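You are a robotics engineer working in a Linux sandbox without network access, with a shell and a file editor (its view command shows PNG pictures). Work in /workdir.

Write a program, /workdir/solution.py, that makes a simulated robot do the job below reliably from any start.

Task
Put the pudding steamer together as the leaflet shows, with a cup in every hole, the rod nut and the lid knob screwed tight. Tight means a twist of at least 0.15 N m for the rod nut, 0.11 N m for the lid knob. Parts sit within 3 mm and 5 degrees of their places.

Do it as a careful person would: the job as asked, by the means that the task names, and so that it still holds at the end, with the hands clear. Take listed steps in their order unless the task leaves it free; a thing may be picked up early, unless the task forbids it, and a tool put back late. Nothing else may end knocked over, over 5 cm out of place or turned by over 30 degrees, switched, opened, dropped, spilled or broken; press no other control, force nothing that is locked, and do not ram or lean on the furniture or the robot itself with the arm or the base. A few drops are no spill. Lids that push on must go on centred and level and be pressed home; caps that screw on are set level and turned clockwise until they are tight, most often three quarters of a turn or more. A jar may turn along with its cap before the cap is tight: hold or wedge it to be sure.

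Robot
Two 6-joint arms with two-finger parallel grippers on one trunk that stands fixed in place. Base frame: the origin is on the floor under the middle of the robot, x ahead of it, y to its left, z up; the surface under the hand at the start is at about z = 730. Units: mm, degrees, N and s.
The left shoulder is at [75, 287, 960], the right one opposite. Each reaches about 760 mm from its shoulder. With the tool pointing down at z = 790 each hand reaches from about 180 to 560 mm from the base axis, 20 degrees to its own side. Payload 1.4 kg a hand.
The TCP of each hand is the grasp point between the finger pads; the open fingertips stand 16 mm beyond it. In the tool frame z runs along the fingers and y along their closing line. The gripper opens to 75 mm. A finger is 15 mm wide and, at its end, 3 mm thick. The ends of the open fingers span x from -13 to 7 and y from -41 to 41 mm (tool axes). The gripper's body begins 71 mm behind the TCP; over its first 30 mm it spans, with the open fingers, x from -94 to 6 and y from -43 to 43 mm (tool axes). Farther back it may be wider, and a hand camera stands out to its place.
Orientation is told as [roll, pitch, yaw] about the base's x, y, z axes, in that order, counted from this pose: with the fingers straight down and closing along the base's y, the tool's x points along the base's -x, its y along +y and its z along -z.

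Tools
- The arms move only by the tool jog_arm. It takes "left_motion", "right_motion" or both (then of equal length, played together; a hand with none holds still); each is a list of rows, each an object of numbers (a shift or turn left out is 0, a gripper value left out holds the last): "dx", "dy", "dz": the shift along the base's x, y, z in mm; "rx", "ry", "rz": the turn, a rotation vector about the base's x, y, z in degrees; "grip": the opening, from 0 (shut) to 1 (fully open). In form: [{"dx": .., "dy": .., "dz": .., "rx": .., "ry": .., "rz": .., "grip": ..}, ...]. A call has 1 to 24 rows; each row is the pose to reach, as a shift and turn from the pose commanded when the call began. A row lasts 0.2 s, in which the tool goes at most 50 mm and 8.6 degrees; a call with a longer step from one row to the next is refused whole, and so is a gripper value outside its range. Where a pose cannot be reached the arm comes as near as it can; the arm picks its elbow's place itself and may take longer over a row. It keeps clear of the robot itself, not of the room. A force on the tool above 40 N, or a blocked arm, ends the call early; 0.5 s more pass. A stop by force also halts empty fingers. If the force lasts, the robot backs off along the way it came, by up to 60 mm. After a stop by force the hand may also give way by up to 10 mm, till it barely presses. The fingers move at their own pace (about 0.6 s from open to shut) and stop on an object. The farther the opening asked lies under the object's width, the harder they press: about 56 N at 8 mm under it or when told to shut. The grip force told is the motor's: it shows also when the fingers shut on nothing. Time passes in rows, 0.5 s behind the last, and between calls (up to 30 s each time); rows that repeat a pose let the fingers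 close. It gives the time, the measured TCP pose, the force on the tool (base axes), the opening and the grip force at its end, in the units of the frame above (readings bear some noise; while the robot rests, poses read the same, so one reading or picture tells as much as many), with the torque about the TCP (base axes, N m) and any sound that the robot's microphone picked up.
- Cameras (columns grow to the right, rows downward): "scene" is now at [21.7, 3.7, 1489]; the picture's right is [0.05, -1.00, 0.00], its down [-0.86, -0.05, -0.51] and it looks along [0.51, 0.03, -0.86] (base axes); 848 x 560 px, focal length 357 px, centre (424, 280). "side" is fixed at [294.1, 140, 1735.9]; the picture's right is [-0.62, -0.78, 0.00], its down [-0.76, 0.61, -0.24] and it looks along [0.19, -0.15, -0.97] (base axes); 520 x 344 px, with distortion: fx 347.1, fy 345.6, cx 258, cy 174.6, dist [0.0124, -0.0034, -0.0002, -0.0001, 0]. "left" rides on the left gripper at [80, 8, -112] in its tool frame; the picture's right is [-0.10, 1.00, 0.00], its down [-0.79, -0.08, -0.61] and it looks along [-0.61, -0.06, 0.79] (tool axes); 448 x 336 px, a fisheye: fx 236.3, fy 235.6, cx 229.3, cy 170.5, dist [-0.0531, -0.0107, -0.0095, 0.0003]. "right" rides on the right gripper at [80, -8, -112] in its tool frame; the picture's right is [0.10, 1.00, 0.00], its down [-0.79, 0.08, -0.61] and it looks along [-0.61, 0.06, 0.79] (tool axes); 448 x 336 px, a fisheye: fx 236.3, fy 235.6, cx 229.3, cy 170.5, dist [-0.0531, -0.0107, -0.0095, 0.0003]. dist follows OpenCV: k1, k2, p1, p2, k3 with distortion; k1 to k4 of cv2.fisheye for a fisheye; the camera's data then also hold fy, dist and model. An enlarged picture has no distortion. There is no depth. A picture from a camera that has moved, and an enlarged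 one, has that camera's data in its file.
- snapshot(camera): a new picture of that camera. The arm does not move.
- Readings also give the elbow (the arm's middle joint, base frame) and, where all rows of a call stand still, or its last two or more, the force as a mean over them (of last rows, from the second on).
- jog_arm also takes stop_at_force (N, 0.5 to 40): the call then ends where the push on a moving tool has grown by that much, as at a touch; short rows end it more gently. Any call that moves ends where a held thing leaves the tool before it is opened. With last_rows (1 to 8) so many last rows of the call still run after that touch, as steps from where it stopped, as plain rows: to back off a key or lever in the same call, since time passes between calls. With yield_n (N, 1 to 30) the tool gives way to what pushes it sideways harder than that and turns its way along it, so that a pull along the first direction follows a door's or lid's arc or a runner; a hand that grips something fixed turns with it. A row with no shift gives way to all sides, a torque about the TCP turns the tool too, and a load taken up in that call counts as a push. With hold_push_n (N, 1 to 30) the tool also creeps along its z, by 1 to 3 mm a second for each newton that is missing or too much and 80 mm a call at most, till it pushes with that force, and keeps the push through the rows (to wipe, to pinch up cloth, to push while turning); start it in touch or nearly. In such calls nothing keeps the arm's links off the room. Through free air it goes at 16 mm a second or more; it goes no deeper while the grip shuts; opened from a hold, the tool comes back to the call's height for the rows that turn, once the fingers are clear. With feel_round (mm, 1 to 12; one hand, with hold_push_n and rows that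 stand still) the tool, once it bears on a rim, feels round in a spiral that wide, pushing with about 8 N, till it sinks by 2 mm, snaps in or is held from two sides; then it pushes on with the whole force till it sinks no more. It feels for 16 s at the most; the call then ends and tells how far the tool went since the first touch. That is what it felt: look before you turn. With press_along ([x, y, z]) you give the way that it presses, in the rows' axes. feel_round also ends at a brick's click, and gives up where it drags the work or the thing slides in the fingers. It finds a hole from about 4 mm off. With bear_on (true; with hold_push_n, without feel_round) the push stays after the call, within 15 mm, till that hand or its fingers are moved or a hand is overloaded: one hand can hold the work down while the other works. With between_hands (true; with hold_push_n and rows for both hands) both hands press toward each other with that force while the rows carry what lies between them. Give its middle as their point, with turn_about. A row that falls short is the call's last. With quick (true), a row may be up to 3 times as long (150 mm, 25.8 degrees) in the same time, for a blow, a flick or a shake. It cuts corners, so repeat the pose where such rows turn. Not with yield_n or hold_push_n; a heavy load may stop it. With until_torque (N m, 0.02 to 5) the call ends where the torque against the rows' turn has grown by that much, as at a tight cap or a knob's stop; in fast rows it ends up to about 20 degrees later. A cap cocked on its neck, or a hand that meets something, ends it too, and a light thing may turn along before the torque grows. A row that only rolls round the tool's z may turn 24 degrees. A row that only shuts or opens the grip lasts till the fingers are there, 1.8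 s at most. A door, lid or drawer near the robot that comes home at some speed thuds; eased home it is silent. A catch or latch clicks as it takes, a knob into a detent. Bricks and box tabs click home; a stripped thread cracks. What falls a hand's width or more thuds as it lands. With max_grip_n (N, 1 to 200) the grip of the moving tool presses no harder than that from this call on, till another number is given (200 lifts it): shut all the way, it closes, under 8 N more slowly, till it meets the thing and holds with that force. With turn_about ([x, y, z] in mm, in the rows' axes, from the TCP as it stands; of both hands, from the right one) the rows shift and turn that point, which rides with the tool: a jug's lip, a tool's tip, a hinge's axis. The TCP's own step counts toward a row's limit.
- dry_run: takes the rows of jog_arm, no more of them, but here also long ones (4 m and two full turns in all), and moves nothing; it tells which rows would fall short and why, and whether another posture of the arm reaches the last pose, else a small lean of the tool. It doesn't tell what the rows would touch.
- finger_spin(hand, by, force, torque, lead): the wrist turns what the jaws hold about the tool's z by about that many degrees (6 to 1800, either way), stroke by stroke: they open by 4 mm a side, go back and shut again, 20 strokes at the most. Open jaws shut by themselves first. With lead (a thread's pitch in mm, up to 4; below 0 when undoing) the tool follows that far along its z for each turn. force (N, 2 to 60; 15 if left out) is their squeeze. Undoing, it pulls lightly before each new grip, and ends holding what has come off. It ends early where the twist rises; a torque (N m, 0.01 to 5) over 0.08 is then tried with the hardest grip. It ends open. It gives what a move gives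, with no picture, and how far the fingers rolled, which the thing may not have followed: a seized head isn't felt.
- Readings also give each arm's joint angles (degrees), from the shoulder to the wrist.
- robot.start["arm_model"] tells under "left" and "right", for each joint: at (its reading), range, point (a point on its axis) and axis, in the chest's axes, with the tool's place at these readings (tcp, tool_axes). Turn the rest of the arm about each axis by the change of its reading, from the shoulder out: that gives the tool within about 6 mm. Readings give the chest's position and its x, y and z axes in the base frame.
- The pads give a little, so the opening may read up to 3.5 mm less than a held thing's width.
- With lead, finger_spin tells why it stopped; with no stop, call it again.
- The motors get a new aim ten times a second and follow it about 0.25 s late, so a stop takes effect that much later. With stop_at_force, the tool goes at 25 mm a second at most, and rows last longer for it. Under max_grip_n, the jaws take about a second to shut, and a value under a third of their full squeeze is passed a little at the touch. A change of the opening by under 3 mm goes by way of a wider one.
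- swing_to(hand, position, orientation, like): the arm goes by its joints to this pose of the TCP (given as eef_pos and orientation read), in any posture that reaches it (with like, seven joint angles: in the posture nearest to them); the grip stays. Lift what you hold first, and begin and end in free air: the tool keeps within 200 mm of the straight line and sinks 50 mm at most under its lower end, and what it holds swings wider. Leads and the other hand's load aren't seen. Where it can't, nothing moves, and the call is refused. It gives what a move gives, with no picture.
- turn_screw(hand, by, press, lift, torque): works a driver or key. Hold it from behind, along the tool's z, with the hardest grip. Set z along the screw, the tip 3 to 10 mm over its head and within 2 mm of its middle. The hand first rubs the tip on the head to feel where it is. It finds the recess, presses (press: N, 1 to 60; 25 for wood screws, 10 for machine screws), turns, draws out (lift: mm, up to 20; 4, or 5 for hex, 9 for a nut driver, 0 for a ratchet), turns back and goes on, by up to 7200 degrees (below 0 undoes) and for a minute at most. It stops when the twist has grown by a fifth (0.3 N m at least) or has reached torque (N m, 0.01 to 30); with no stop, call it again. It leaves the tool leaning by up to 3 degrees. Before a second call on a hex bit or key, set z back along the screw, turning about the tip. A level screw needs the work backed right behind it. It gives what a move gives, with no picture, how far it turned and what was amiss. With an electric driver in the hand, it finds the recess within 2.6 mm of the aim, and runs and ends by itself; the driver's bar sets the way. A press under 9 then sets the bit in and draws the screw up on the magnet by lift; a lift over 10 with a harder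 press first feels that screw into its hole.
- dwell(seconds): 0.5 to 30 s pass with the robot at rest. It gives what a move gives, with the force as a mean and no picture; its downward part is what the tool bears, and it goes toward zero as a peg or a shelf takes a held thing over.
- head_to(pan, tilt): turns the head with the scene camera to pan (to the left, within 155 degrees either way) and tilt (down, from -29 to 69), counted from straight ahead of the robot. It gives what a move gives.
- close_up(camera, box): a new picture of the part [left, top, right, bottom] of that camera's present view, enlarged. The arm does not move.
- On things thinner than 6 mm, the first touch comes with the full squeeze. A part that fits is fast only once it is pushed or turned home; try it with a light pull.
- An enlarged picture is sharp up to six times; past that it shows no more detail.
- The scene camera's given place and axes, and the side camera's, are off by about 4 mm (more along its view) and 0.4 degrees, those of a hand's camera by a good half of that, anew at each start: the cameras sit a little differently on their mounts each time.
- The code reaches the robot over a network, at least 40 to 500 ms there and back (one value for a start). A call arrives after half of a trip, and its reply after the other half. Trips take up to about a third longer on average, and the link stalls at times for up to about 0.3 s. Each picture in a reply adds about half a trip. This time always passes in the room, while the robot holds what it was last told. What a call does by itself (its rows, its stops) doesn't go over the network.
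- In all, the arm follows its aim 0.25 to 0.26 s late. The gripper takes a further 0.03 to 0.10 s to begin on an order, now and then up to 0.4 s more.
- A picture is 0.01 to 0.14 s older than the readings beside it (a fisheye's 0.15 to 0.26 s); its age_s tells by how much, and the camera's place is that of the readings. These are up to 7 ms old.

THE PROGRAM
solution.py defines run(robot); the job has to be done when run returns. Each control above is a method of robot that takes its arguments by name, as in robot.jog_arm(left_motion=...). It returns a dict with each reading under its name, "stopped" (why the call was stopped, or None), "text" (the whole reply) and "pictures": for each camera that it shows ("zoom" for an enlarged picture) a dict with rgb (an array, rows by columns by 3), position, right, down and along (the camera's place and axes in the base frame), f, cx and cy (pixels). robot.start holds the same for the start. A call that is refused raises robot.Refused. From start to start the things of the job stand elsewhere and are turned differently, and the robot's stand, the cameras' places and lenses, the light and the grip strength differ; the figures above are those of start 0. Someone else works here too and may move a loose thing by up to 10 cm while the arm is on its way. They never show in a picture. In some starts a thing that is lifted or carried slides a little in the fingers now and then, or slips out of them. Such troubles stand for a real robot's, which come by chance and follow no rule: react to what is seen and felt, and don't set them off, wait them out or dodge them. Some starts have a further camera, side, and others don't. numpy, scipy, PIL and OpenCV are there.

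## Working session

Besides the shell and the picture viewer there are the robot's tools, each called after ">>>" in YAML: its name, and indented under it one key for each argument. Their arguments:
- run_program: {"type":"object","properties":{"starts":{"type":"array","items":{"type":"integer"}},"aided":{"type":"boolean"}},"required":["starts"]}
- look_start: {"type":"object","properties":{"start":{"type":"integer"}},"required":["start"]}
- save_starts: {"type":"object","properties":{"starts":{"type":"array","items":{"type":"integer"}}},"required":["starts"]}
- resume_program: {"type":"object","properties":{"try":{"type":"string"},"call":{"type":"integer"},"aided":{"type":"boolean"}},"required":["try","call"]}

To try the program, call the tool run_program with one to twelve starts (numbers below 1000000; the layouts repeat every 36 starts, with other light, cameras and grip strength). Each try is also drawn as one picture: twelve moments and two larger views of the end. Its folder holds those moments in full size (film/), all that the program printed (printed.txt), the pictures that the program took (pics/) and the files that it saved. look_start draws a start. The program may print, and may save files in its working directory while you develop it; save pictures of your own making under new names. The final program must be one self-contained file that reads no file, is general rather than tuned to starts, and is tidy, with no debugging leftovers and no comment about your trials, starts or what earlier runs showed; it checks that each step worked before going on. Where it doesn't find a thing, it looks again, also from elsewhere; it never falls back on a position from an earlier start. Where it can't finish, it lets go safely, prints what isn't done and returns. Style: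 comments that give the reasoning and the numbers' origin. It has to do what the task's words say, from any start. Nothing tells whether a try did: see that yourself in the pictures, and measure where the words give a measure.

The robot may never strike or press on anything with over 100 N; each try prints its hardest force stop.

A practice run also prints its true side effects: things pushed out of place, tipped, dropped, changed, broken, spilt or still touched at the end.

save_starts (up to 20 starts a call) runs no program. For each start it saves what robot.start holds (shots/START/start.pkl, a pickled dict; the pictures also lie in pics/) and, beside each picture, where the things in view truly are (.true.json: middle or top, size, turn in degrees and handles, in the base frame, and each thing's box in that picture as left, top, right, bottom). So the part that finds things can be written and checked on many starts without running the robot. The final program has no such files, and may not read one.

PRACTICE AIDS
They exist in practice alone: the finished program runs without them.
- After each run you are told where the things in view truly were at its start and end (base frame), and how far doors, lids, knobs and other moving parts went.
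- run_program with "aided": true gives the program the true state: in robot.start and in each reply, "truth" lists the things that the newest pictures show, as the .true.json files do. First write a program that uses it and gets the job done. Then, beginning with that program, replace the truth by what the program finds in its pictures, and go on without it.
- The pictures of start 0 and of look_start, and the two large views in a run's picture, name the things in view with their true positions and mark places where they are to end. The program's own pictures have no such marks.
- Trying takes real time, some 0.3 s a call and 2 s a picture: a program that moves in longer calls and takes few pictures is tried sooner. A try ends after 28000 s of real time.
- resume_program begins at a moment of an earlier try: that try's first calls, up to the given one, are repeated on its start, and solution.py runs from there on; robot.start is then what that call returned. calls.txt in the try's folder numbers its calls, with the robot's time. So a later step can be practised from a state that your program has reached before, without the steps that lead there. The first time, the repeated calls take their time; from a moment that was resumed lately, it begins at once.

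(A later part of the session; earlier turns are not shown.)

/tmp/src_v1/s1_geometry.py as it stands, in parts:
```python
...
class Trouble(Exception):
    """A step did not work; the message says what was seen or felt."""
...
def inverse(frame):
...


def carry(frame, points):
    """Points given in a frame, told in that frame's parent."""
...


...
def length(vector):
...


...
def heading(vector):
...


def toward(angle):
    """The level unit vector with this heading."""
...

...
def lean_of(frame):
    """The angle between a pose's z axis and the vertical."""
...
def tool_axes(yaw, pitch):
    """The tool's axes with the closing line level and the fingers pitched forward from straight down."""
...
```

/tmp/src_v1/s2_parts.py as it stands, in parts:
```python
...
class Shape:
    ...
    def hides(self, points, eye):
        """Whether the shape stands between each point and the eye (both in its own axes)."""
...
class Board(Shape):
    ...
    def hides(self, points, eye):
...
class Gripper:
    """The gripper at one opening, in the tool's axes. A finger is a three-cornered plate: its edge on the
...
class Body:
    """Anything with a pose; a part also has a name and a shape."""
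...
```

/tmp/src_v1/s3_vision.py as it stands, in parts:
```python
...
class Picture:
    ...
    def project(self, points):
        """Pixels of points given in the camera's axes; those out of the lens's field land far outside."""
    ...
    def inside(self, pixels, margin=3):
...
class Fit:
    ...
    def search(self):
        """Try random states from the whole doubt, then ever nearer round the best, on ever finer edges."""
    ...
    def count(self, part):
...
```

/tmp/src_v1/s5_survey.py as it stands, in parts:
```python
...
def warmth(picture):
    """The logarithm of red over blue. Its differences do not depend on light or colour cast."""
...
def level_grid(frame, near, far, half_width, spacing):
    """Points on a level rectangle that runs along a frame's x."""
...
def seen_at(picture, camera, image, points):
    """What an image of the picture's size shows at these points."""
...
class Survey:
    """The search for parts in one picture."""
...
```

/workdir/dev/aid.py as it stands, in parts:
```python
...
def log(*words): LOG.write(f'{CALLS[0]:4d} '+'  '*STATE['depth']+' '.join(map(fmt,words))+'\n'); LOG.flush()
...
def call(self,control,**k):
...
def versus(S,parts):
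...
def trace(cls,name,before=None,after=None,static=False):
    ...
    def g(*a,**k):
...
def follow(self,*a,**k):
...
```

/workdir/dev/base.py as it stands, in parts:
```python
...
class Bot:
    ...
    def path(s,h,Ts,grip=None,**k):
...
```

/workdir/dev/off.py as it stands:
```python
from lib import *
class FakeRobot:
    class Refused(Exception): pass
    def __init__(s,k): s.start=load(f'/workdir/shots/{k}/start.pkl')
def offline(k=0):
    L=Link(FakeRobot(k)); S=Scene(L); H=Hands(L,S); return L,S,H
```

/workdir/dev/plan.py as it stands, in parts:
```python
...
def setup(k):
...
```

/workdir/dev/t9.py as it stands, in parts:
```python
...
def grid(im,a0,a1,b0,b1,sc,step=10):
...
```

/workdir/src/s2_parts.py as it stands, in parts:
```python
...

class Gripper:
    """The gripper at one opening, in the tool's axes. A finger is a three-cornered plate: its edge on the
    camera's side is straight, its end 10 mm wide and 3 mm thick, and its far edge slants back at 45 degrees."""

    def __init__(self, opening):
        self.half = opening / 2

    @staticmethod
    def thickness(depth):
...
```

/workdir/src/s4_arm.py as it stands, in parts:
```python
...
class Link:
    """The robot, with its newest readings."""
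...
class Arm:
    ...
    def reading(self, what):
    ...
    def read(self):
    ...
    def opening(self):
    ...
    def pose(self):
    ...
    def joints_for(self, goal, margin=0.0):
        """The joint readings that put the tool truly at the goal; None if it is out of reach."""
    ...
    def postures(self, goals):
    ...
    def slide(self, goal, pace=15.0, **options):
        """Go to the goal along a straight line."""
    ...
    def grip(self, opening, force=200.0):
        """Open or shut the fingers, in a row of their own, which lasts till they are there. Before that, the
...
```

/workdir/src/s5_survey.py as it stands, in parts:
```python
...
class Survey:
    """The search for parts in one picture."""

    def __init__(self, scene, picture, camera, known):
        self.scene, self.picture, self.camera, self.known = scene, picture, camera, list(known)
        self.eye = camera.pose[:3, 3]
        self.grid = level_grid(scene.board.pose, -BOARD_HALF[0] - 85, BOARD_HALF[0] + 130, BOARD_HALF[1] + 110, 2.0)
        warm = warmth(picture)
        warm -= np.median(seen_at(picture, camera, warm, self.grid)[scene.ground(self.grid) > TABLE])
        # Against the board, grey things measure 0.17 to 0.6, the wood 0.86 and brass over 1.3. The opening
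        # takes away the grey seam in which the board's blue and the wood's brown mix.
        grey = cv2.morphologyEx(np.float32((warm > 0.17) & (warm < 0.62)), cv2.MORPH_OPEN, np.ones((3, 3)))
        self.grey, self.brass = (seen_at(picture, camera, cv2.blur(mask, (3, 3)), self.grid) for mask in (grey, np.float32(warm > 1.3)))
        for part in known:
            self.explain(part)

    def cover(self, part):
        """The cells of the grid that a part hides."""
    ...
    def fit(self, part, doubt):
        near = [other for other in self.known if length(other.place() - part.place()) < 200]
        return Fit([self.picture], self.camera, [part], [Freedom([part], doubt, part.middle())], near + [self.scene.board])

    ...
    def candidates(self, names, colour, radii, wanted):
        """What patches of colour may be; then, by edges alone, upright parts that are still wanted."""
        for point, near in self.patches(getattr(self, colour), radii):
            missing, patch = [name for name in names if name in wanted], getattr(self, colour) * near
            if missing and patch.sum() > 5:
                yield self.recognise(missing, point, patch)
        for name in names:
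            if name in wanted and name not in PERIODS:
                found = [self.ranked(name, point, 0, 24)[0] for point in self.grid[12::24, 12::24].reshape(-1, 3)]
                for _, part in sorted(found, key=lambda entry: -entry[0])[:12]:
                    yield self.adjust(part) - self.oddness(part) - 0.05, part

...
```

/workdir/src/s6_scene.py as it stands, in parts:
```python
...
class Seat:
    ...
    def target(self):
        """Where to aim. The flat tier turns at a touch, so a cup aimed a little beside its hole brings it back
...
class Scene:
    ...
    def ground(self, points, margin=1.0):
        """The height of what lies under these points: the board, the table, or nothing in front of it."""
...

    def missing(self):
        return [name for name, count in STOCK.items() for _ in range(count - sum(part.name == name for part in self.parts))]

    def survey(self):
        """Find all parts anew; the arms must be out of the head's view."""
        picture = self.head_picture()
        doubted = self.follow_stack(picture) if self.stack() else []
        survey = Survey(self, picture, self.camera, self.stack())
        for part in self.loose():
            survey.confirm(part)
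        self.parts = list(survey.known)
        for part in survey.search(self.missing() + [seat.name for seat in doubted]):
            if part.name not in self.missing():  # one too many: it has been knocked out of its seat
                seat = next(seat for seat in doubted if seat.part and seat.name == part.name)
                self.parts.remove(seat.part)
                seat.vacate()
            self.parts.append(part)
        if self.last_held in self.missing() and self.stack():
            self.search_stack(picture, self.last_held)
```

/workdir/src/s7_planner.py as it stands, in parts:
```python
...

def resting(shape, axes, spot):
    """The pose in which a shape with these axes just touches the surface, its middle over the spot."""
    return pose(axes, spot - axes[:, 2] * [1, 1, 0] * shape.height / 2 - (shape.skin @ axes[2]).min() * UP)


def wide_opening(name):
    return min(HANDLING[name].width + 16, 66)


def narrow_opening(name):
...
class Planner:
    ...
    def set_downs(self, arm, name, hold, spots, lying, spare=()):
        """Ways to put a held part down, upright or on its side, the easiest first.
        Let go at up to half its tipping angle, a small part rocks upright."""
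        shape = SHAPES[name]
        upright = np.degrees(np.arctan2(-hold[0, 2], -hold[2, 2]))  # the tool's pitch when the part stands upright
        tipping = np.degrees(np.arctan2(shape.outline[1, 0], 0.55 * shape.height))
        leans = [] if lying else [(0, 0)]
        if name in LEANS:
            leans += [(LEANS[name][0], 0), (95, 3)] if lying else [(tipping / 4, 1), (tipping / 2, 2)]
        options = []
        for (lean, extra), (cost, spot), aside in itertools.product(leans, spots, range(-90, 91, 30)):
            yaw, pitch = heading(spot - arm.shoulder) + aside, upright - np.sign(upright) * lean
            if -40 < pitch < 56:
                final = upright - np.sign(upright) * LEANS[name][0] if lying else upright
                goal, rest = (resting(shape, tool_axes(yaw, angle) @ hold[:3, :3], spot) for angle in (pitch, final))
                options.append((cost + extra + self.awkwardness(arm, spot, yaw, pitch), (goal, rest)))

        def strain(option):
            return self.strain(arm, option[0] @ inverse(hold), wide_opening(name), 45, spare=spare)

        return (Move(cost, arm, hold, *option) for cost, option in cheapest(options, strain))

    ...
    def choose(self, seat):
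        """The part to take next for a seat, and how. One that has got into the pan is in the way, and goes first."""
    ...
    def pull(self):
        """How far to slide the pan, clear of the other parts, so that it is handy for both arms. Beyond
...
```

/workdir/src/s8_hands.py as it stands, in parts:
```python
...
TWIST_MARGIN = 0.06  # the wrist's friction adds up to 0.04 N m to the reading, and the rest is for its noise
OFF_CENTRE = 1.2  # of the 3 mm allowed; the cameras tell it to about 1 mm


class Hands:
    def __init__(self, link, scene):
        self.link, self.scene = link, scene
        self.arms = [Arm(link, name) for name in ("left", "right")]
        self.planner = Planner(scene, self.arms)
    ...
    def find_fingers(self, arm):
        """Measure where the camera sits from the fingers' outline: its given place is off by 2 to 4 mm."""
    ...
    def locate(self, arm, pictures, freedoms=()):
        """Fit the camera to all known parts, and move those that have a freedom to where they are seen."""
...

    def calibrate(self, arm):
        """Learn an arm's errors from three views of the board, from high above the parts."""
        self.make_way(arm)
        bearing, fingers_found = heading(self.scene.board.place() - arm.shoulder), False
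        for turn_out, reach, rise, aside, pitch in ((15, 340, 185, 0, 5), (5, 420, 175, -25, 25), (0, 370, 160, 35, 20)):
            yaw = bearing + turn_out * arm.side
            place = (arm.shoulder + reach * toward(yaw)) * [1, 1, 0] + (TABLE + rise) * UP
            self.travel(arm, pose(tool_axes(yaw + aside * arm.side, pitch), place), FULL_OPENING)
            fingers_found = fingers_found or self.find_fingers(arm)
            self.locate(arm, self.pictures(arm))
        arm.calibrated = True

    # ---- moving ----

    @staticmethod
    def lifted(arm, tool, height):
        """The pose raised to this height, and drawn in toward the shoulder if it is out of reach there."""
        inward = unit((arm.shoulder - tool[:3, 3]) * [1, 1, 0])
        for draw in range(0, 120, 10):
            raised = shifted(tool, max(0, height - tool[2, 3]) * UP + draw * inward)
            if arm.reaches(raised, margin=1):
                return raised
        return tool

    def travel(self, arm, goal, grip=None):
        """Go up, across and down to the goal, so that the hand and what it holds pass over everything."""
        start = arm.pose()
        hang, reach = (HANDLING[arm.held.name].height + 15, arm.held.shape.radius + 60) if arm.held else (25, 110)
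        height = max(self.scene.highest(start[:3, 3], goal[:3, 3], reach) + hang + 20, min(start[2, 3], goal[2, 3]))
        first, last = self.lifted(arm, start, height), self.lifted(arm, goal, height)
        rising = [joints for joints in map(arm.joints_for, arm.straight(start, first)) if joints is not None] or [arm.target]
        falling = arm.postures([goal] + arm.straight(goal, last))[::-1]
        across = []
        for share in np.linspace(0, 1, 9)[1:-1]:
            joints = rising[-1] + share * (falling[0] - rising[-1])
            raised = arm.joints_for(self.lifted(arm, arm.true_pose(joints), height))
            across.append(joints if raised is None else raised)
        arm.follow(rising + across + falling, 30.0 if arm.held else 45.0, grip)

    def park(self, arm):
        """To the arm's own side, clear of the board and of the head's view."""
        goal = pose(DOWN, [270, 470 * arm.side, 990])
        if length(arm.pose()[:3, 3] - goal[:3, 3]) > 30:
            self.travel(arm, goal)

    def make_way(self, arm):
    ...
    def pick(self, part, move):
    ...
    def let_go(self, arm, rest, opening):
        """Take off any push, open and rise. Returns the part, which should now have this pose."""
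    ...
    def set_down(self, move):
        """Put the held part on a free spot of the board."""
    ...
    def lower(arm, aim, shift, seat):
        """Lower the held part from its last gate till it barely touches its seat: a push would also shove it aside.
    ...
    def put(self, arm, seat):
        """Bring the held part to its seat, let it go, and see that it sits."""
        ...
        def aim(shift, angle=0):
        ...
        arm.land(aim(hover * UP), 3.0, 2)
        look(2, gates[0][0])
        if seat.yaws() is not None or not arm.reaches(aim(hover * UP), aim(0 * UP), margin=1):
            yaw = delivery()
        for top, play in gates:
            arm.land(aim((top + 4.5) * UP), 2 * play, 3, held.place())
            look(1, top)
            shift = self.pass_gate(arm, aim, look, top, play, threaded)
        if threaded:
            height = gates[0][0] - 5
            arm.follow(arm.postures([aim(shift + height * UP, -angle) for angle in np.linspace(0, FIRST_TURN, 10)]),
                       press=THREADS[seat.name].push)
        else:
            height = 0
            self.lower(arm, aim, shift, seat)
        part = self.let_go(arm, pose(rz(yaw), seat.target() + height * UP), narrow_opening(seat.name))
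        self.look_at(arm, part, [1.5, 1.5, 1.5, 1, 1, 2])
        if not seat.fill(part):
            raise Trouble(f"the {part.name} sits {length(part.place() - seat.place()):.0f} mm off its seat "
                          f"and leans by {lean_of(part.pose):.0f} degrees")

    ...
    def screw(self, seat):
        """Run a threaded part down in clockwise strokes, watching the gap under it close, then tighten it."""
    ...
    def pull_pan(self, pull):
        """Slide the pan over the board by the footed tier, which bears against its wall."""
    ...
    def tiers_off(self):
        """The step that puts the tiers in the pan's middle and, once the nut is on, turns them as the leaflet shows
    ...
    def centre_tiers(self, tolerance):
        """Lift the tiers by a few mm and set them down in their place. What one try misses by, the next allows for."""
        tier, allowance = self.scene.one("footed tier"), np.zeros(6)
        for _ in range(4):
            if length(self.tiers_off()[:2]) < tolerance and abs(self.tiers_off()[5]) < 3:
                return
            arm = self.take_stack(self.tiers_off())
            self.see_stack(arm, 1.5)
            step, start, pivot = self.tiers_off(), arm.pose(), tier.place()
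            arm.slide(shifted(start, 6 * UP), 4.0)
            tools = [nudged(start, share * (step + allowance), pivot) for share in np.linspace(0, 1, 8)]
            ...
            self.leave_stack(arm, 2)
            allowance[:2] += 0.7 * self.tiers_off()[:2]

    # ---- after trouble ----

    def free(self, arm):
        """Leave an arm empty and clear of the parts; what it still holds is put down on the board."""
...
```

```bash
cd /workdir; cat src/s9_job.py; cat dev/aid.py; cat dev/plan.py; cat dev/lib.py
```

```text
# ======================================================================================
# The job: the leaflet's steps, one after the other, with a fresh look after any trouble.
# ======================================================================================

MOST_SETBACKS = 8  # in a row, without a step done in between


class Job:
    def __init__(self, robot):
        self.link = Link(robot)
        self.scene = Scene(self.link)
        self.hands = Hands(self.link, self.scene)
        self.pulls = 0

    def take_stock(self):
        """Empty and park the hands, and find everything anew."""
        for arm in self.hands.arms:
            self.hands.free(arm)
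            self.hands.park(arm)
        if self.scene.camera is None:
            self.link.call("head_to", pan=0, tilt=55)
        self.scene.survey()
        for arm in self.hands.arms:
            if not arm.calibrated:
                self.hands.calibrate(arm)

    def step(self, seat):
        """Do the next thing that a seat needs."""
        scene, hands = self.scene, self.hands
        if seat.part:
            hands.screw(seat)
            return
        if seat is scene.seats[1]:
            while self.pulls < 3 and length(hands.planner.pull()):
                self.pulls += 1
                hands.pull_pan(hands.planner.pull())
            hands.centre_tiers(2 * OFF_CENTRE)
        if seat.name == "lid":  # turning the nut has pushed the tiers about in the pan, and the lid will hide them
            hands.centre_tiers(OFF_CENTRE)
        move, part = hands.planner.choose(seat)
        hands.pick(part, move)
        if move.goal is None:
            hands.put(move.arm, seat)
        else:
            hands.set_down(move)

    def run(self):
        setbacks, sure = 0, False
        while setbacks < MOST_SETBACKS:
            try:
                if not sure:
                    self.take_stock()
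                    sure = True
                seat = next((seat for seat in self.scene.seats if not seat.done), None)
                if seat is None:
                    self.take_stock()
                    if all(seat.done for seat in self.scene.seats):
                        return print("The steamer is put together.")
                    continue
                self.step(seat)
                if seat.done:
                    setbacks = 0
            except Trouble as trouble:
                print(f"Setback: {trouble}.")
                setbacks, sure = setbacks + 1, False
        print("Not done: " + ", ".join(seat.name for seat in self.scene.seats if not seat.done) + ".")


def run(robot):
    Job(robot).run()
# development wrappers: logs, pictures of fits, states for resuming. Nothing here changes what the program does.
from lib import *
import lib, functools, traceback
def fmt(w):
    if isinstance(w,np.ndarray): return '['+' '.join('%.1f'%x for x in w.ravel())+']'
    if isinstance(w,(float,np.floating)): return '%.2f'%w
    return str(w)
LOG=open('log.txt','w'); N=[0]; CALLS=[0]; STATE={'truth':None,'clock':0,'depth':0,'t0':time.time()}
def log(*words): LOG.write(f'{CALLS[0]:4d} '+'  '*STATE['depth']+' '.join(map(fmt,words))+'\n'); LOG.flush()
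def caller(n=2):
    f=sys._getframe(n)
    while f.f_code.co_filename.endswith('aid.py') or f.f_code.co_name.startswith('<'): f=f.f_back
    return f.f_code.co_name
def note(what,fit):
    N[0]+=1; name=f'{CALLS[0]:04d}_{N[0]:03d}_{what}'
    moved=[f'{p.name[:4]}{fmt(step_between(p.pose,fit.pose_of(p,minor=False)))}' for p in fit.parts if p.name and np.abs(step_between(p.pose,fit.pose_of(p,minor=False))).max()>.8][:3]
    log('*',name,*(['cam',step_between(fit.camera.pose,fit.pose_of(fit.camera))] if what!='inspect_held' else []),*[f'{(p.name or "g")[:4]}:{fit.count(p)}:{fit.support(p):.2f}' for p in fit.parts if fit.count(p)>8],*moved)
    ims=[]
    for k,v in enumerate(fit.views):
        p=v['picture']; keep=p.rgb; p.rgb=np.uint8(np.clip(keep,0,255)); ims.append(overlay(fit,k,(448 if len(fit.views)>1 or p.height<500 else p.height)/p.height,r=.9)); p.rgb=keep
    if ims: Image.fromarray(np.hstack(ims)).save(name+'.jpg',quality=85)
    al=[fit.camera]+fit.parts+fit.screens
    pickle.dump(dict(what=what,pics=[dict(p.raw,rgb=np.uint8(np.clip(p.raw['rgb'],0,255))) for p in fit.pictures],major=fit.major,cam=fit.camera.pose,camfit=fit.pose_of(fit.camera),parts=[(p.name,p.pose,fit.pose_of(p),p.doubt) for p in fit.parts],screens=[(p.name,p.pose,getattr(p.shape,'half',0)) for p in fit.screens],
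        freedoms=[([al.index(b) for b in f.bodies if b in al],f.basis,f.pivot) for f in fit.freedoms],truth=STATE.get('truth')),open(name+'.pkl','wb'))
_refine=Fit.refine
def refine(self,*a,**k):
    r=_refine(self,*a,**k); who=caller()
    if who not in ('adjust','find_turn','find_board','tried'): note(who,self)
    return r
Fit.refine=refine
_pi=Picture.__init__
def pi(self,d): _pi(self,d); self.raw=d
Picture.__init__=pi
_call=Link.call
def call(self,control,**k):
    try: r=_call(self,control,**k)
    except Trouble as e: log('!! refused',e); raise
    CALLS[0]+=1; STATE['clock']=r.get('clock',STATE['clock'])
    if r.get('truth'): STATE['truth']=r['truth']
    odd=[l for l in r.get('text','').split('\n') if any(w in l.lower() for w in ('sound','hear','left the','slip','out of reach','microph'))]
    if r.get('stopped') or odd: log('!!',control,r.get('stopped'),odd)
    return r
Link.call=call
def true_of(part):
    c=[t for t in STATE['truth'] or [] if NAMES.get(t['name'])==part.name]
    return min(c,key=lambda t:length(part.middle()-t['centre'])) if c else None
def versus(S,parts):
    out=[]
    for p in parts:
        t=true_of(p); out.append(f'{p.name[:4]}{fmt(p.middle())}l{lean_of(p.pose):.0f}'+(f' e{fmt(p.middle()-t["centre"])}t{t["tilt"]:.0f}' if t else ''))
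    return '; '.join(out)
def desc(arm,tool): return f"{arm.name[0]}{np.degrees(np.arcsin(np.clip(tool[2,0],-1,1)))*-1:.0f}/{wrap(heading(tool[:3,1])-90-heading(tool[:3,3]-arm.shoulder)):.0f}"
def trace(cls,name,before=None,after=None,static=False):
    f=getattr(cls,name)
    def g(*a,**k):
        if before: log(name,*before(*a,**k)); STATE['depth']+=1
        try: r=f(*a,**k)
        except Trouble as e:
            if not getattr(e,'told',0): log('!! TROUBLE in',name,e); e.told=1
            raise
        finally: STATE['depth']-=bool(before)
        if after: log(name+'=',*after(r,*a,**k))
        return r
    setattr(cls,name,staticmethod(g) if static else g)
def feel(arm): return ('F',np.array(arm.reading('force')),'Tz',arm.reading('torque')[2],'w',arm.opening())
trace(Arm,'land',None,lambda r,arm,goal,*a,**k:(caller(3),'miss',step_between(goal,arm.pose()),*feel(arm)))
trace(Arm,'slide',None,lambda r,arm,goal,*a,**k:(caller(3),goal[:3,3],'miss',step_between(goal,arm.pose()),*feel(arm)))
trace(Arm,'grip',None,lambda r,arm,*a,**k:(*a,*feel(arm)))
trace(Hands,'travel',None,lambda r,H,arm,goal,*a,**k:(desc(arm,goal),goal[:3,3],'miss',step_between(goal,arm.pose())))
trace(Hands,'pick',lambda H,p,m:(p.name,p.middle(),'lean',lean_of(p.pose),desc(m.arm,p.pose@inverse(m.hold)),'cost',m.cost))
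trace(Hands,'put',lambda H,arm,seat:(seat.name,seat.place()),lambda r,H,arm,seat:(versus(H.scene,[H.scene.one('pan'),seat.part]),))
trace(Hands,'set_down',lambda H,m:(desc(m.arm,m.goal@inverse(m.hold)),m.goal[:3,3],lean_of(m.goal)))
trace(Hands,'pass_gate',lambda arm,aim,look,*a:a,lambda r,*a:(r,),static=True)
trace(Hands,'screw',lambda H,seat:(seat.name,))
trace(Hands,'tighten',lambda arm,tool,*a:a,lambda r,*a:r,static=True)
trace(Hands,'pull_pan',lambda H,pull:(pull,))
trace(Hands,'centre_tiers',lambda H,t:(t,H.tiers_off()))
trace(Hands,'see_stack',None,lambda r,H,*a:(H.tiers_off(),versus(H.scene,H.scene.stack()[:2])))
trace(Hands,'look_at',None,lambda r,H,arm,p,*a:(versus(H.scene,[p]),*[f'over seat {fmt(p.place()-s.place())}' for s in H.scene.seats if s.part is p]))
trace(Hands,'calibrate',lambda H,arm:(arm.name,))
trace(Hands,'free',None,None)
trace(Scene,'survey',lambda S:(),lambda r,S:(versus(S,S.parts),'MISSING',S.missing()))
_follow=Arm.follow
def follow(self,*a,**k):
    r=_follow(self,*a,**k)
    if caller() in ('tighten','screw','put'): log('follow',caller(),'press',k.get('press',0),'miss',self.miss(),*feel(self))
    return r
Arm.follow=follow
class Pk(pickle.Pickler):
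    def persistent_id(s,o):
        if isinstance(o,Link): return 'link'
        if isinstance(o,Shape): return 'shape:'+next(n for n,x in SHAPES.items() if x is o)
class Up(pickle.Unpickler):
    def persistent_load(s,i): return s.link if i=='link' else SHAPES[i[6:]]
def checkpoint(job,what):
    log(f'===== {what} clock {STATE["clock"]:.0f} real {time.time()-STATE["t0"]:.0f}'); Pk(open(f'state_{CALLS[0]}.pkl','wb')).dump(job)
_step=Job.step
def step(self,seat): checkpoint(self,f'seat {self.scene.seats.index(seat)} {seat.name}'); return _step(self,seat)
Job.step=step
_stock=Job.take_stock
def take_stock(self,*a,**k): checkpoint(self,'take_stock'); return _stock(self,*a,**k)
Job.take_stock=take_stock
def restore(folder,call,robot=None,link=None):
    u=Up(open(f'/workdir/runs/{folder}/state_{call}.pkl','rb')); u.link=link or Link(robot); CALLS[0]=call; return u.load()
def dev_run(robot,resume=None,sure=True):
    try:
        if resume:
            job=restore(*resume,robot)
            if sure:
                skip=Job.take_stock; Job.take_stock=lambda self:setattr(Job,'take_stock',skip)
        else: job=Job(robot)
        job.run()
    except Exception: log(traceback.format_exc()); raise
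    finally: log(f'===== end clock {STATE["clock"]:.0f} real {time.time()-STATE["t0"]:.0f}')
from off import *
def rest(name,lean,head,xy,ground):
    sh=SHAPES[name]; R=rz(head)@ry(lean); a=np.radians(lean); low=(sh.outline[:,1]*np.cos(a)-sh.outline[:,0]*np.sin(a)).min(); m=R@(UP*sh.height/2)
    return pose(R,[xy[0]-m[0],xy[1]-m[1],ground-low])
import json,glob
def setup(k):
    L,S,H=offline(k); T={}
    for f in sorted(glob.glob(f'/workdir/shots/{k}/pics/*.true.json'))[::-1]:
        d=json.load(open(f)); d=d if isinstance(d,list) else d.get('things',d)
        for t in d: T[(t['name'],tuple(t['centre']))]=t
    if not any(n=='steamer board' for n,_ in T):
        for t in load((glob.glob(f'/workdir/runs/*_start{k}/survey.pkl')+glob.glob(f'/workdir/runs/*_start{k+36}/survey.pkl'))[0])['truth']: T[(t['name'],tuple(t['centre']))]=t if t['name']=='steamer board' else dict(t,name='x')
    ps=truth_parts(list(T.values())); S.board=[p for p in ps if p.name=='board'][0]; S.board.pose=pose(rz(wrap(heading(S.board.pose[:3,0]),180)),S.board.place()); S.parts=[p for p in ps if p.name!='board']
    for p in S.parts:
        if p.tilt>12: p.pose=rest(p.name,p.tilt,180,p.centre,730)
    return L,S,H
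def desc(arm,tool): return f"{arm.name[0]}{np.degrees(np.arcsin(np.clip(tool[2,0],-1,1)))*-1:.0f}/{wrap(heading(tool[:3,1])-90-heading(tool[:3,3]-arm.shoulder)):.0f}"
def sim(k):
    L,S,H=setup(k); P=H.planner; out=[]; t0=time.time(); print(k,'pan',S.one('pan').place()[:2],'missing',S.missing(),end=' ')
    for seat in S.seats:
        if seat is S.seats[1]:
            d=P.pull(); out.append(f'PULL{d[:2]}') if length(d) else 0
            for p in S.stack(): p.pose=shifted(p.pose,d)
        while not seat.part:
            try: m,p=P.choose(seat)
            except Trouble as e: out.append(f'**{e}'); p=Body(np.eye(4),seat.name); S.parts.append(p); m=None
            if m: out.append(f'{seat.name[:3]}{m.cost:.0f}:{desc(m.arm,p.pose@inverse(m.hold))}')
            if m and m.goal is not None: p.pose=m.rest; out[-1]+=f'>>{desc(m.arm,m.goal@inverse(m.hold))}@{lean_of(m.goal):.0f}'; continue
            yaw=P.delivery(m.arm,m.hold,seat,[p])[1] if m else 0
            p.pose=pose(rz(yaw),seat.place()); seat.part=p
            if seat.name in THREADS: a,pi,h=P.strokes(p); out.append(f'S{a.name[0]}{pi}±{h}')
    print(f'{time.time()-t0:.0f}s',' '.join(out),flush=True)
if __name__=='__main__':
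    for k in sys.argv[1:]: sim(int(k))
# loads the sections of the solution into this namespace
import glob as _g, pickle, time, sys, os
for _f in sorted(_g.glob('/workdir/src/s[0-9]*.py')):
    exec(compile(open(_f).read(),_f,'exec'))
np.set_printoptions(precision=2,suppress=True,linewidth=170)
from PIL import Image
NAMES={'steamer pan':'pan','footed tier':'footed tier','spacer tube':'tube','flat tier':'flat tier','pudding cup':'cup','domed lid':'lid','rod nut':'nut','lid knob':'knob','steamer board':'board'}
def load(f): return pickle.load(open(f,'rb'))
def truth_parts(truth):
    out=[]
    for t in truth:
        n=NAMES.get(t['name'])
        if not n: continue
        c=np.array(t['centre'],float); z=t['foot_top_z'][0]
        if n=='board': b=Body(pose(rz(t['yaw']+90),[c[0],c[1],742]),n)
        else: b=Body(pose(rz(t['yaw']+(90 if 'tier' in n else 0)),[c[0],c[1],z]),n)
        b.tilt=t['tilt']; b.centre=c; out.append(b)
    return out
def overlay(fit,k=0,sc=1.0,crop=None,r=1.0):
    v=fit.views[k]; im=cv2.resize(v['picture'].rgb,None,fx=sc,fy=sc,interpolation=cv2.INTER_CUBIC)
    met=v.get('met',np.ones(len(v['pixels']),bool))
    for (u,w),m in zip(v['pixels'],met):
        cv2.circle(im,(int((u+.5)*sc*16-8),int((w+.5)*sc*16-8)),int(16*r),(0,255,0) if m else (255,0,0),-1,cv2.LINE_AA,4)
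    if crop is not None:
        u,w=((v['pixels'].min(0)+v['pixels'].max(0))/2*sc).astype(int); im=np.array(Image.fromarray(im).crop((u-crop//2,w-crop//2,u+crop//2,w+crop//2)))
    return im
def sheet(ims,cols,out='/tmp/m.png',labels=None):
    w=max(i.shape[1] for i in ims);h=max(i.shape[0] for i in ims); W=np.zeros((h*(-(-len(ims)//cols)),w*cols,3),np.uint8)
    for k,i in enumerate(ims):
        W[k//cols*h:k//cols*h+i.shape[0],k%cols*w:k%cols*w+i.shape[1]]=i
        if labels: cv2.putText(W,str(labels[k]),(k%cols*w+3,k//cols*h+13),cv2.FONT_HERSHEY_SIMPLEX,.45,(255,255,0),1,cv2.LINE_AA)
    Image.fromarray(W).save(out)
def section(pic,cam,frame,rmax,z0,z1,sc=10):
    """resample a picture on the axial plane of a part that faces the camera"""
    loc=carry(inverse(frame),cam[:3,3]); e=toward(heading(loc)+90)
    r,z=np.meshgrid(np.arange(-rmax,rmax,1/sc),np.arange(z1,z0,-1/sc))
    im=sample(pic.rgb,pic.project(carry(inverse(cam)@frame,r[...,None]*e+z[...,None]*UP)))
    return im
```

```bash
cd /workdir/dev; (timeout 550 python plan.py 3 15 16 > /tmp/p1.txt 2>&1 &) ; timeout 550 python plan.py 18 19 17 11 2>&1 | cut -c1-420; sleep 5; cut -c1-420 /tmp/p1.txt; cat /workdir/solution.py
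```

```text
18 pan [540.  30.] missing [] 17s foo6:l25/0 PULL[-50.   0.] cup9:l20/0 cup7:l5/0 cup9:l15/0 tub5:l15/0 fla7:r25/0 cup9:l20/0 cup8:l13/74 cup24:r5/114>>r53/0@22 cup8:r15/0 nut7:r25/0 Sl15±70 lid7:l25/0 kno9:r30/-91 Sl20±60
19 pan [590. -70.] missing [] 20s foo7:r30/-0 PULL[-100.  -20.] cup9:r10/0 cup8:r15/0 cup10:r15/0 tub4:r10/0 fla7:r15/-30 cup11:r30/0 cup9:l25/0 cup27:l15/22>>l-33/-90@22 cup12:l40/0 nut9:r10/15 Sr10±70 lid9:l40/0 kno6:r15/-30 Sr10±70
17 pan [ 641. -126.] missing [] 20s foo9:r40/0 PULL[-160.   60.] cup9:r15/0 cup9:l15/0 cup9:r20/0 tub8:r10/0 fla7:r15/0 cup10:r25/0 cup9:l20/0 cup21:r15/-11>>r-33/-60@22 cup6:r10/0 nut5:r10/0 Sr10±70 lid9:l35/0 kno4:r15/0 Sr15±70
11 pan [680. -17.] missing [] 18s foo11:r55/0 PULL[-110.  -20.] cup12:r35/0 cup10:l30/0 cup12:r40/0 tub8:r30/15 fla10:r35/0 cup13:l45/0 cup11:l30/0 cup13:l40/0 nut8:r35/0 Sr35±50 lid10:l45/0 kno8:r40/0 Sr40±50
3 pan [490. -70.] missing [] 25s foo4:r10/0 cup9:l20/0 cup7:r5/0 cup9:r15/0 tub5:r10/15 fla5:r10/0 cup9:r15/0 cup8:l20/0 cup35:l-25/25>>l0/0@95 cup18:l35/0>>l-12/0@22 cup6:r10/0 nut11:l40/-60 Sr10±70 lid8:l35/0 kno4:r15/0 Sr15±70
15 pan [577. -65.] missing [] 24s foo7:r30/-0 PULL[-70.  10.] cup9:r20/0 cup9:l20/0 cup8:r15/0 tub5:r15/0 fla7:r15/0 cup10:r25/0 cup9:l20/0 cup9:r15/-15 nut5:r15/0 Sr15±70 lid8:l35/0 kno20:r25/-19>>r-26/30@18 kno6:r20/0 Sr30±70
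16 pan [659. -45.] missing [] 18s foo10:r45/0 PULL[-180.  -70.] cup9:r27/-4 cup9:l20/0 cup10:r25/0 tub4:r10/0 fla8:r25/15 cup11:r35/0 cup10:l25/0 cup24:l35/40>>l-13/0@22 cup11:r35/0 nut8:r35/-30 Sr10±70 lid10:l40/0 kno5:r10/0 Sr10±70
import sys; sys.path.insert(0,'/workdir/dev')
from aid import *
def run(robot): dev_run(robot)
```

```bash
cd /workdir; cp -r src /tmp/src_v2; python - <<'EOF'
import re
def sub(f,a,b,n=1):
    p=f'/workdir/src/{f}.py'; s=open(p).read(); assert s.count(a)>=1,(f,a); assert n!=1 or s.count(a)==1,(f,a,s.count(a)); open(p,'w').write(s.replace(a,b))
# resting() belongs with the parts
r='''def resting(shape, axes, spot):
    """The pose in which a shape with these axes just touches the surface, its middle over the spot."""
    return pose(axes, spot - axes[:, 2] * [1, 1, 0] * shape.height / 2 - (shape.skin @ axes[2]).min() * UP)


'''
sub('s7_planner',r,'')
sub('s2_parts','class Gripper:',r+'class Gripper:')
# survey from any camera
sub('s5_survey','''    """The search for parts in one picture."""

    def __init__(self, scene, picture, camera, known):
        self.scene, self.picture, self.camera, self.known = scene, picture, camera, list(known)
        self.eye = camera.pose[:3, 3]
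        self.grid = level_grid(scene.board.pose, -BOARD_HALF[0] - 85, BOARD_HALF[0] + 130, BOARD_HALF[1] + 110, 2.0)
        warm = warmth(picture)
        warm -= np.median(seen_at(picture, camera, warm, self.grid)[scene.ground(self.grid) > TABLE])
''','''    """The search for parts in one picture. Screens are other things that hide some of the table."""

    def __init__(self, scene, picture, camera, known, screens=()):
        self.scene, self.picture, self.camera, self.known, self.screens = scene, picture, camera, list(known), list(screens)
        self.eye = camera.pose[:3, 3]
        self.grid = level_grid(scene.board.pose, -BOARD_HALF[0] - 85, BOARD_HALF[0] + 130, BOARD_HALF[1] + 110, 2.0)
        self.in_sight = picture.inside(picture.project(carry(inverse(camera.pose), self.grid)))
        for screen in screens:
            back = inverse(screen.pose)
            self.in_sight[self.in_sight] = ~screen.shape.hides(carry(back, self.grid[self.in_sight]), carry(back, self.eye))
        warm = warmth(picture)
        warm -= np.median(seen_at(picture, camera, warm, self.grid)[self.in_sight & (scene.ground(self.grid) > TABLE)])
''')
sub('s5_survey','''        self.grey, self.brass = (seen_at(picture, camera, cv2.blur(mask, (3, 3)), self.grid) for mask in (grey, np.float32(warm > 1.3)))
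''','''        self.grey, self.brass = (seen_at(picture, camera, cv2.blur(mask, (3, 3)), self.grid) * self.in_sight
                                 for mask in (grey, np.float32(warm > 1.3)))
''')
sub('s5_survey','near + [self.scene.board])','near + self.screens + [self.scene.board])')
sub('s5_survey','for point in self.grid[12::24, 12::24].reshape(-1, 3)]','for point in self.grid[12::24, 12::24][self.in_sight[12::24, 12::24]]]')
sub('s6_scene','''    def missing(self):
        return [name for name, count in STOCK.items() for _ in range(count - sum(part.name == name for part in self.parts))]

    def survey(self):
        """Find all parts anew; the arms must be out of the head's view."""
''','''    def missing(self, held=()):
        names = [part.name for part in self.parts + list(held)]
        return [name for name, count in STOCK.items() for _ in range(count - names.count(name))]

    def survey(self, held):
        """Find all parts anew but those that are held; the arms must be out of the head's view."""
''')
sub('s6_scene','survey.search(self.missing() + [seat','survey.search(self.missing(held) + [seat')
sub('s6_scene','if part.name not in self.missing():','if part.name not in self.missing(held):')
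sub('s6_scene','if self.last_held in self.missing() and','if self.last_held in self.missing(held) and')
sub('s8_hands','''    def calibrate(self, arm):
        """Learn an arm's errors from three views of the board, from high above the parts."""
        self.make_way(arm)
        bearing, fingers_found = heading(self.scene.board.place() - arm.shoulder), False
        for turn_out, reach, rise, aside, pitch in ((15, 340, 185, 0, 5), (5, 420, 175, -25, 25), (0, 370, 160, 35, 20)):
            yaw = bearing + turn_out * arm.side
            place = (arm.shoulder + reach * toward(yaw)) * [1, 1, 0] + (TABLE + rise) * UP
            self.travel(arm, pose(tool_axes(yaw + aside * arm.side, pitch), place), FULL_OPENING)
            fingers_found = fingers_found or self.find_fingers(arm)
            self.locate(arm, self.pictures(arm))
        arm.calibrated = True
''','''    def go_to_view(self, arm, turn_out, reach, rise, aside, pitch):
        yaw = heading(self.scene.board.place() - arm.shoulder) + turn_out * arm.side
        place = (arm.shoulder + reach * toward(yaw)) * [1, 1, 0] + (TABLE + rise) * UP
        self.make_way(arm)
        self.travel(arm, pose(tool_axes(yaw + aside * arm.side, pitch), place), FULL_OPENING)

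    def calibrate(self, arm):
        """Learn where an arm's camera sits, and the arm's errors."""
        fingers_found = False
        for view in NEAR_VIEWS:
            self.go_to_view(arm, *view)
            fingers_found = fingers_found or self.find_fingers(arm)
            self.locate(arm, self.pictures(arm))
        arm.calibrated = True

    def look_round(self):
        """Look for missing parts with the hands' cameras, which see behind what hides them from the head."""
        for arm, view in itertools.product(self.arms, FAR_VIEWS + NEAR_VIEWS[:1]):
            if self.scene.missing():
                self.go_to_view(arm, *view)
                pictures = self.pictures(arm)
                self.locate(arm, pictures)
                camera, fingers = Body(arm.pose() @ arm.mount), Body(arm.pose(), shape=Gripper(arm.opening()))
                self.scene.parts += Survey(self.scene, pictures[0], camera, self.scene.parts, [fingers]).search(self.scene.missing())
''')
sub('s8_hands','''OFF_CENTRE = 1.2  # of the 3 mm allowed; the cameras tell it to about 1 mm
''','''OFF_CENTRE = 1.2  # of the 3 mm allowed; the cameras tell it to about 1 mm

# Places for a hand to look from, above all parts: the arm's turn outward from the board's middle, its reach,
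# the height over the table, the hand's own turn outward, and its pitch.
NEAR_VIEWS = [(15, 340, 185, 0, 5), (5, 420, 175, -25, 25), (0, 370, 160, 35, 20)]
FAR_VIEWS = [(30, 450, 170, -70, 0), (0, 450, 170, 0, 0), (10, 430, 170, 70, 0)]
''')
sub('s8_hands','''        """To the arm's own side, clear of the board and of the head's view."""
        goal = pose(DOWN, [270, 470 * arm.side, 990])
''','''        """To the arm's own side, clear of the board and of the head's view. A held part stays upright."""
        axes = tool_axes(0, np.clip(upright_pitch(arm.held.pose), 0, 55) if arm.held else 0)
        goal = pose(axes, [270, 470 * arm.side, 990] + (axes - DOWN) @ HAND)
''')
sub('s7_planner','''        upright = np.degrees(np.arctan2(-hold[0, 2], -hold[2, 2]))  # the tool's pitch when the part stands upright
''','''        upright = upright_pitch(hold)
''')
sub('s7_planner','''def wide_opening(name):''','''def upright_pitch(hold):
    """The tool's pitch at which a part that is held like this stands upright."""
    return np.degrees(np.arctan2(-hold[0, 2], -hold[2, 2]))


def wide_opening(name):''')
s=open('/workdir/src/s8_hands.py').read(); i=s.index('    def free(self, arm):')
s=s[:i]+'''    @staticmethod
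    def loosen(arm):
        """Forget a part that has left the fingers, and let go of what has to stay where it is."""
        if arm.held and abs(arm.opening() - HANDLING[arm.held.name].width) < 4.5:
            return
        arm.held = None
        if arm.pose()[2, 3] < TABLE + 190:
            arm.slide(arm.pose())
            arm.grip(min(arm.opening() + 10, 66) if arm.reading("gripper_force") > 3 else arm.opening())

    def put_aside(self, arm):
        """Put what an arm holds down on the board, upright if it can."""
        spots = self.planner.spots(arm, arm.held.name, [])
        for lying in (False, True):
            for move in self.planner.set_downs(arm, arm.held.name, arm.held.pose, spots, lying):
                return self.set_down(move)
        raise Trouble(f"there is no room to put the {arm.held.name} down")
'''
open('/workdir/src/s8_hands.py','w').write(s)
sub('s8_hands','''        if threaded:
            height = gates[0][0] - 5
            arm.follow(arm.postures([aim(shift + height * UP, -angle) for angle in np.linspace(0, FIRST_TURN, 10)]),
                       press=THREADS[seat.name].push)
        else:
            height = 0
            self.lower(arm, aim, shift, seat)
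        part = self.let_go(arm, pose(rz(yaw), seat.target() + height * UP), narrow_opening(seat.name))
''','''        height = gates[0][0] - 5 if threaded else 0
        try:
            if threaded:
                arm.follow(arm.postures([aim(shift + height * UP, -angle) for angle in np.linspace(0, FIRST_TURN, 10)]),
                           press=THREADS[seat.name].push)
            else:
                self.lower(arm, aim, shift, seat)
        finally:  # drawn back from here, the part might take the steamer along
            part = self.let_go(arm, pose(rz(yaw), seat.target() + height * UP), narrow_opening(seat.name))
''')
sub('s8_hands','''            allowance[:2] += 0.7 * self.tiers_off()[:2]
''','''            allowance[:2] += 0.7 * self.tiers_off()[:2]
        if length(self.tiers_off()[:2]) > tolerance + 1:
            raise Trouble(f"the tiers stand {length(self.tiers_off()[:2]):.1f} mm off the pan's middle")
''')
open('/workdir/src/s9_job.py','w').write('''# ======================================================================================
# The job: the leaflet's steps, one after the other, with a fresh look after any trouble.
# ======================================================================================

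MOST_TRIES = 12  # moves in a row that get the job no further; a seat takes three at most if all goes well
MOST_PULLS = 4


class Job:
    def __init__(self, robot):
        self.link = Link(robot)
        self.scene = Scene(self.link)
        self.hands = Hands(self.link, self.scene)
        self.pulls, self.sure = 0, False

    def left_to_do(self):
        return [seat for seat in self.scene.seats if not seat.done]

    def clear_hands(self):
        for arm in self.hands.arms:
            self.hands.loosen(arm)
            self.hands.park(arm)

    def take_stock(self):
        """Find everything anew, and empty the hands."""
        scene, hands = self.scene, self.hands
        self.clear_hands()
        if scene.camera is None:
            self.link.call("head_to", pan=0, tilt=55)
        scene.survey([arm.held for arm in hands.arms if arm.held])
        for arm in hands.arms:
            if arm.held:
                hands.put_aside(arm)
            if not arm.calibrated:
                hands.calibrate(arm)
        hands.look_round()
        self.sure = True

    def step(self, seat):
        """Do the next thing that a seat needs."""
        hands = self.hands
        if seat.part:
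            hands.screw(seat)
            return
        if seat.base == "footed tier" and seat.name != "nut":  # the rod is still bare, and can be pinched
            while self.pulls < MOST_PULLS and length(hands.planner.pull()):
                self.pulls += 1
                hands.pull_pan(hands.planner.pull())
            hands.centre_tiers(2 * OFF_CENTRE)
        if seat.name == "lid":  # turning the nut has pushed the tiers about in the pan, and the lid will hide them
            hands.centre_tiers(OFF_CENTRE)
        move, part = hands.planner.choose(seat)
        hands.pick(part, move)
        if move.goal is None:
            hands.put(move.arm, seat)
        else:
            hands.set_down(move)

    def give_up(self):
        """Put down what is still held, and draw the hands back."""
        for arm in self.hands.arms:
            try:
                self.hands.loosen(arm)
                if arm.held:
                    self.hands.put_aside(arm)
                self.hands.park(arm)
            except Trouble as trouble:
                print(f"The {arm.name} hand is not clear: {trouble}.")
        print("Not done: " + (", ".join(seat.name for seat in self.left_to_do()) or "the last check") + ".")

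    def run(self):
        tries, least_left = 0, len(LEAFLET)
        while tries < MOST_TRIES:
            try:
                if not self.sure or not self.left_to_do():
                    self.take_stock()
                if not self.left_to_do():
                    print("The steamer is put together.")
                    return
                self.step(self.left_to_do()[0])
            except Trouble as trouble:
                print(f"Setback: {trouble}.")
                self.sure = False
            tries = 0 if len(self.left_to_do()) < least_left else tries + 1
            least_left = min(least_left, len(self.left_to_do()))
        self.give_up()


def run(robot):
    Job(robot).run()
''')
p='/workdir/dev/aid.py'; s=open(p).read()
s=s.replace("trace(Hands,'free',None,None)","trace(Hands,'put_aside',lambda H,arm:(arm.name,))\ntrace(Hands,'go_to_view',None,None)")
s=s.replace("trace(Scene,'survey',lambda S:(),lambda r,S:(versus(S,S.parts),'MISSING',S.missing()))","trace(Scene,'survey',lambda S,h:(),lambda r,S,h:(versus(S,S.parts),'MISSING',S.missing(h)))\ntrace(Scene,'search_stack',lambda S,p,n:(n,))")
s=s.replace("trace(Hands,'centre_tiers',lambda H,t:(t,H.tiers_off()))","trace(Hands,'centre_tiers',lambda H,t:(t,H.tiers_off()))")
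s=s.replace("""            if sure:
                skip=Job.take_stock; Job.take_stock=lambda self:setattr(Job,'take_stock',skip)
""","""            job.sure=sure
""")
open(p,'w').write(s)
EOF
cd dev; cat off.py; python - <<'EOF'
from plan import *
L,S,H=setup(3)
for arm in H.arms:
    for v in FAR_VIEWS+NEAR_VIEWS:
        turn_out, reach, rise, aside, pitch=v
        yaw = heading(S.board.place() - arm.shoulder) + turn_out * arm.side
        place = (arm.shoulder + reach * toward(yaw)) * [1, 1, 0] + (TABLE + rise) * UP
        T=pose(tool_axes(yaw + aside * arm.side, pitch), place); C=T@arm.mount
        print(arm.name,v,place,'cam',C[:3,3],'looks at',C[:3,3]+C[:3,2]*(742-C[2,3])/C[2,2],arm.joints_for(T,4))
    for p in (0,20,40,55):
        axes=tool_axes(0,p); g=pose(axes,[270,470*arm.side,990]+(axes-DOWN)@HAND); print(p,g[:3,3],arm.joints_for(g,4))
print(S.board.place())
EOF
```

```text
from lib import *
class FakeRobot:
    class Refused(Exception): pass
    def __init__(s,k): s.start=load(f'/workdir/shots/{k}/start.pkl')
def offline(k=0):
    L=Link(FakeRobot(k)); S=Scene(L); H=Hands(L,S); return L,S,H
left (30, 450, 170, -70, 0) [492.16 174.57 900.  ] cam [ 495.99  255.08 1011.48] looks at [489.    46.79 742.  ] [ 21.21  48.21  54.62  77.89  89.76 -64.98]
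left (0, 450, 170, 0, 0) [371.55 -24.71 900.  ] cam [ 322.73   39.43 1011.48] looks at [ 451.25 -124.63  742.  ] None
left (10, 430, 170, 70, 0) [407.06  46.13 900.  ] cam [ 335.41    9.19 1011.48] looks at [519.3  107.27 742.  ] [30.79 42.16 65.   73.49 89.55 64.6 ]
left (15, 340, 185, 0, 5) [350.87 123.95 915.  ] cam [ 279.06  178.14 1019.08] looks at [484.92  26.58 742.  ] [31.06 21.58 92.65 61.35 89.58 -0.09]
left (5, 420, 175, -25, 25) [376.09  23.43 905.  ] cam [336.15 136.64 972.19] looks at [ 487.27 -281.63  742.  ] [ 39.18  22.48  95.    40.18  78.36 -24.6 ]
left (0, 370, 160, 35, 20) [316.16  33.01 890.  ] cam [206.71  64.01 967.37] looks at [549.8  -30.09 742.  ] [ 47.47  17.19 104.44  42.3  101.22  34.77]
0 [270. 470. 990.] [-33.53   7.98  93.26  79.41  90.47 -33.52]
20 [329.55 470.   984.98] [-33.53   3.25  99.22  61.08  79.43 -32.04]
40 [ 387.22  470.   1000.64] [-33.53  -1.31 106.2   40.43  69.38 -27.18]
55 [ 425.03  470.   1024.89] [-33.53  -4.33 112.01  22.56  63.19 -21.19]
right (30, 450, 170, -70, 0) [ 509.41 -276.93  900.  ] cam [ 493.22 -355.43 1012.23] looks at [ 534.94 -151.03  742.  ] [  8.    48.26  54.63  77.88  89.93 -64.94]
right (0, 450, 170, 0, 0) [437.66 -55.32 900.  ] cam [ 374.8  -105.05 1012.23] looks at [538.15  24.72 742.  ] None
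right (10, 430, 170, 70, 0) [ 456.   -132.41  900.  ] cam [ 396.11  -79.14 1012.23] looks at [ 552.26 -217.47  742.  ] [17.58 42.23 65.02 73.48 89.71 64.64]
right (15, 340, 185, 0, 5) [ 383.47 -195.28  915.  ] cam [ 300.87 -229.97 1019.85] looks at [ 536.57 -130.3   742.  ] [17.86 21.65 92.66 61.34 89.75 -0.05]
right (5, 420, 175, -25, 25) [ 431.05 -103.22  905.  ] cam [ 364.91 -203.33  973.  ] looks at [609.21 169.13 742.  ] [ 25.97  22.58  95.01  40.18  78.52 -24.62]
right (0, 370, 160, 35, 20) [370.52 -98.82 890.  ] cam [ 256.96 -102.29  968.17] looks at [613.16 -90.26 742.  ] [ 34.26  17.31 104.45  42.28 101.36  34.76]
0 [ 270. -470.  990.] [-33.53   7.98  93.26  79.41  90.47 -33.52]
20 [ 329.55 -470.    984.98] [-33.53   3.25  99.22  61.08  79.43 -32.04]
40 [ 387.22 -470.   1000.64] [-33.53  -1.31 106.2   40.43  69.38 -27.18]
55 [ 425.03 -470.   1024.89] [-33.53  -4.33 112.01  22.56  63.19 -21.19]
[415. -70. 742.]
```

```bash
cd /workdir; sed -i 's/FAR_VIEWS = .*/FAR_VIEWS = [(35, 450, 170, -70, 10), (0, 440, 170, 0, 15), (10, 440, 170, 70, 10)]/' src/s8_hands.py
cat >> dev/aid.py <<'EOF'
def test_round():
    """once: forget the small parts and find them again from the hands"""
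    f=Hands.look_round
    def g(self):
        Hands.look_round=f; keep=list(self.scene.parts)
        gone=[p for p in keep if p.name in ('nut','knob','tube')]+sorted([p for p in keep if p.name=='cup'],key=lambda p:-p.place()[0]-500*(lean_of(p.pose)>10))[:2]
        self.scene.parts=[p for p in keep if p not in gone]; t=time.time(); log('ROUND gone',versus(self.scene,gone))
        f(self); log('ROUND found',versus(self.scene,[p for p in self.scene.parts if p not in keep]),'missing',self.scene.missing(),time.time()-t)
        self.scene.parts=keep
    Hands.look_round=g
    _s=Survey.search
    def search(self,wanted):
        r=_s(self,wanted)
        if self.screens:
            log('  round:',versus(self.scene,r)); pickle.dump((self.picture.raw,self.camera.pose,self.screens[0].pose,self.scene.board.pose,[(p.name,p.pose) for p in self.known if p not in r],wanted),open(f'round_{CALLS[0]}.pkl','wb'))
        return r
    Survey.search=search
EOF
printf "import sys; sys.path.insert(0,'/workdir/dev')\nfrom aid import *\ndef run(robot): test_round(); dev_run(robot)\n" > solution.py; cd /tmp && python -c "
import sys; sys.path.insert(0,'/workdir/dev')
from aid import *; print('ok')"
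```

```text
ok
```

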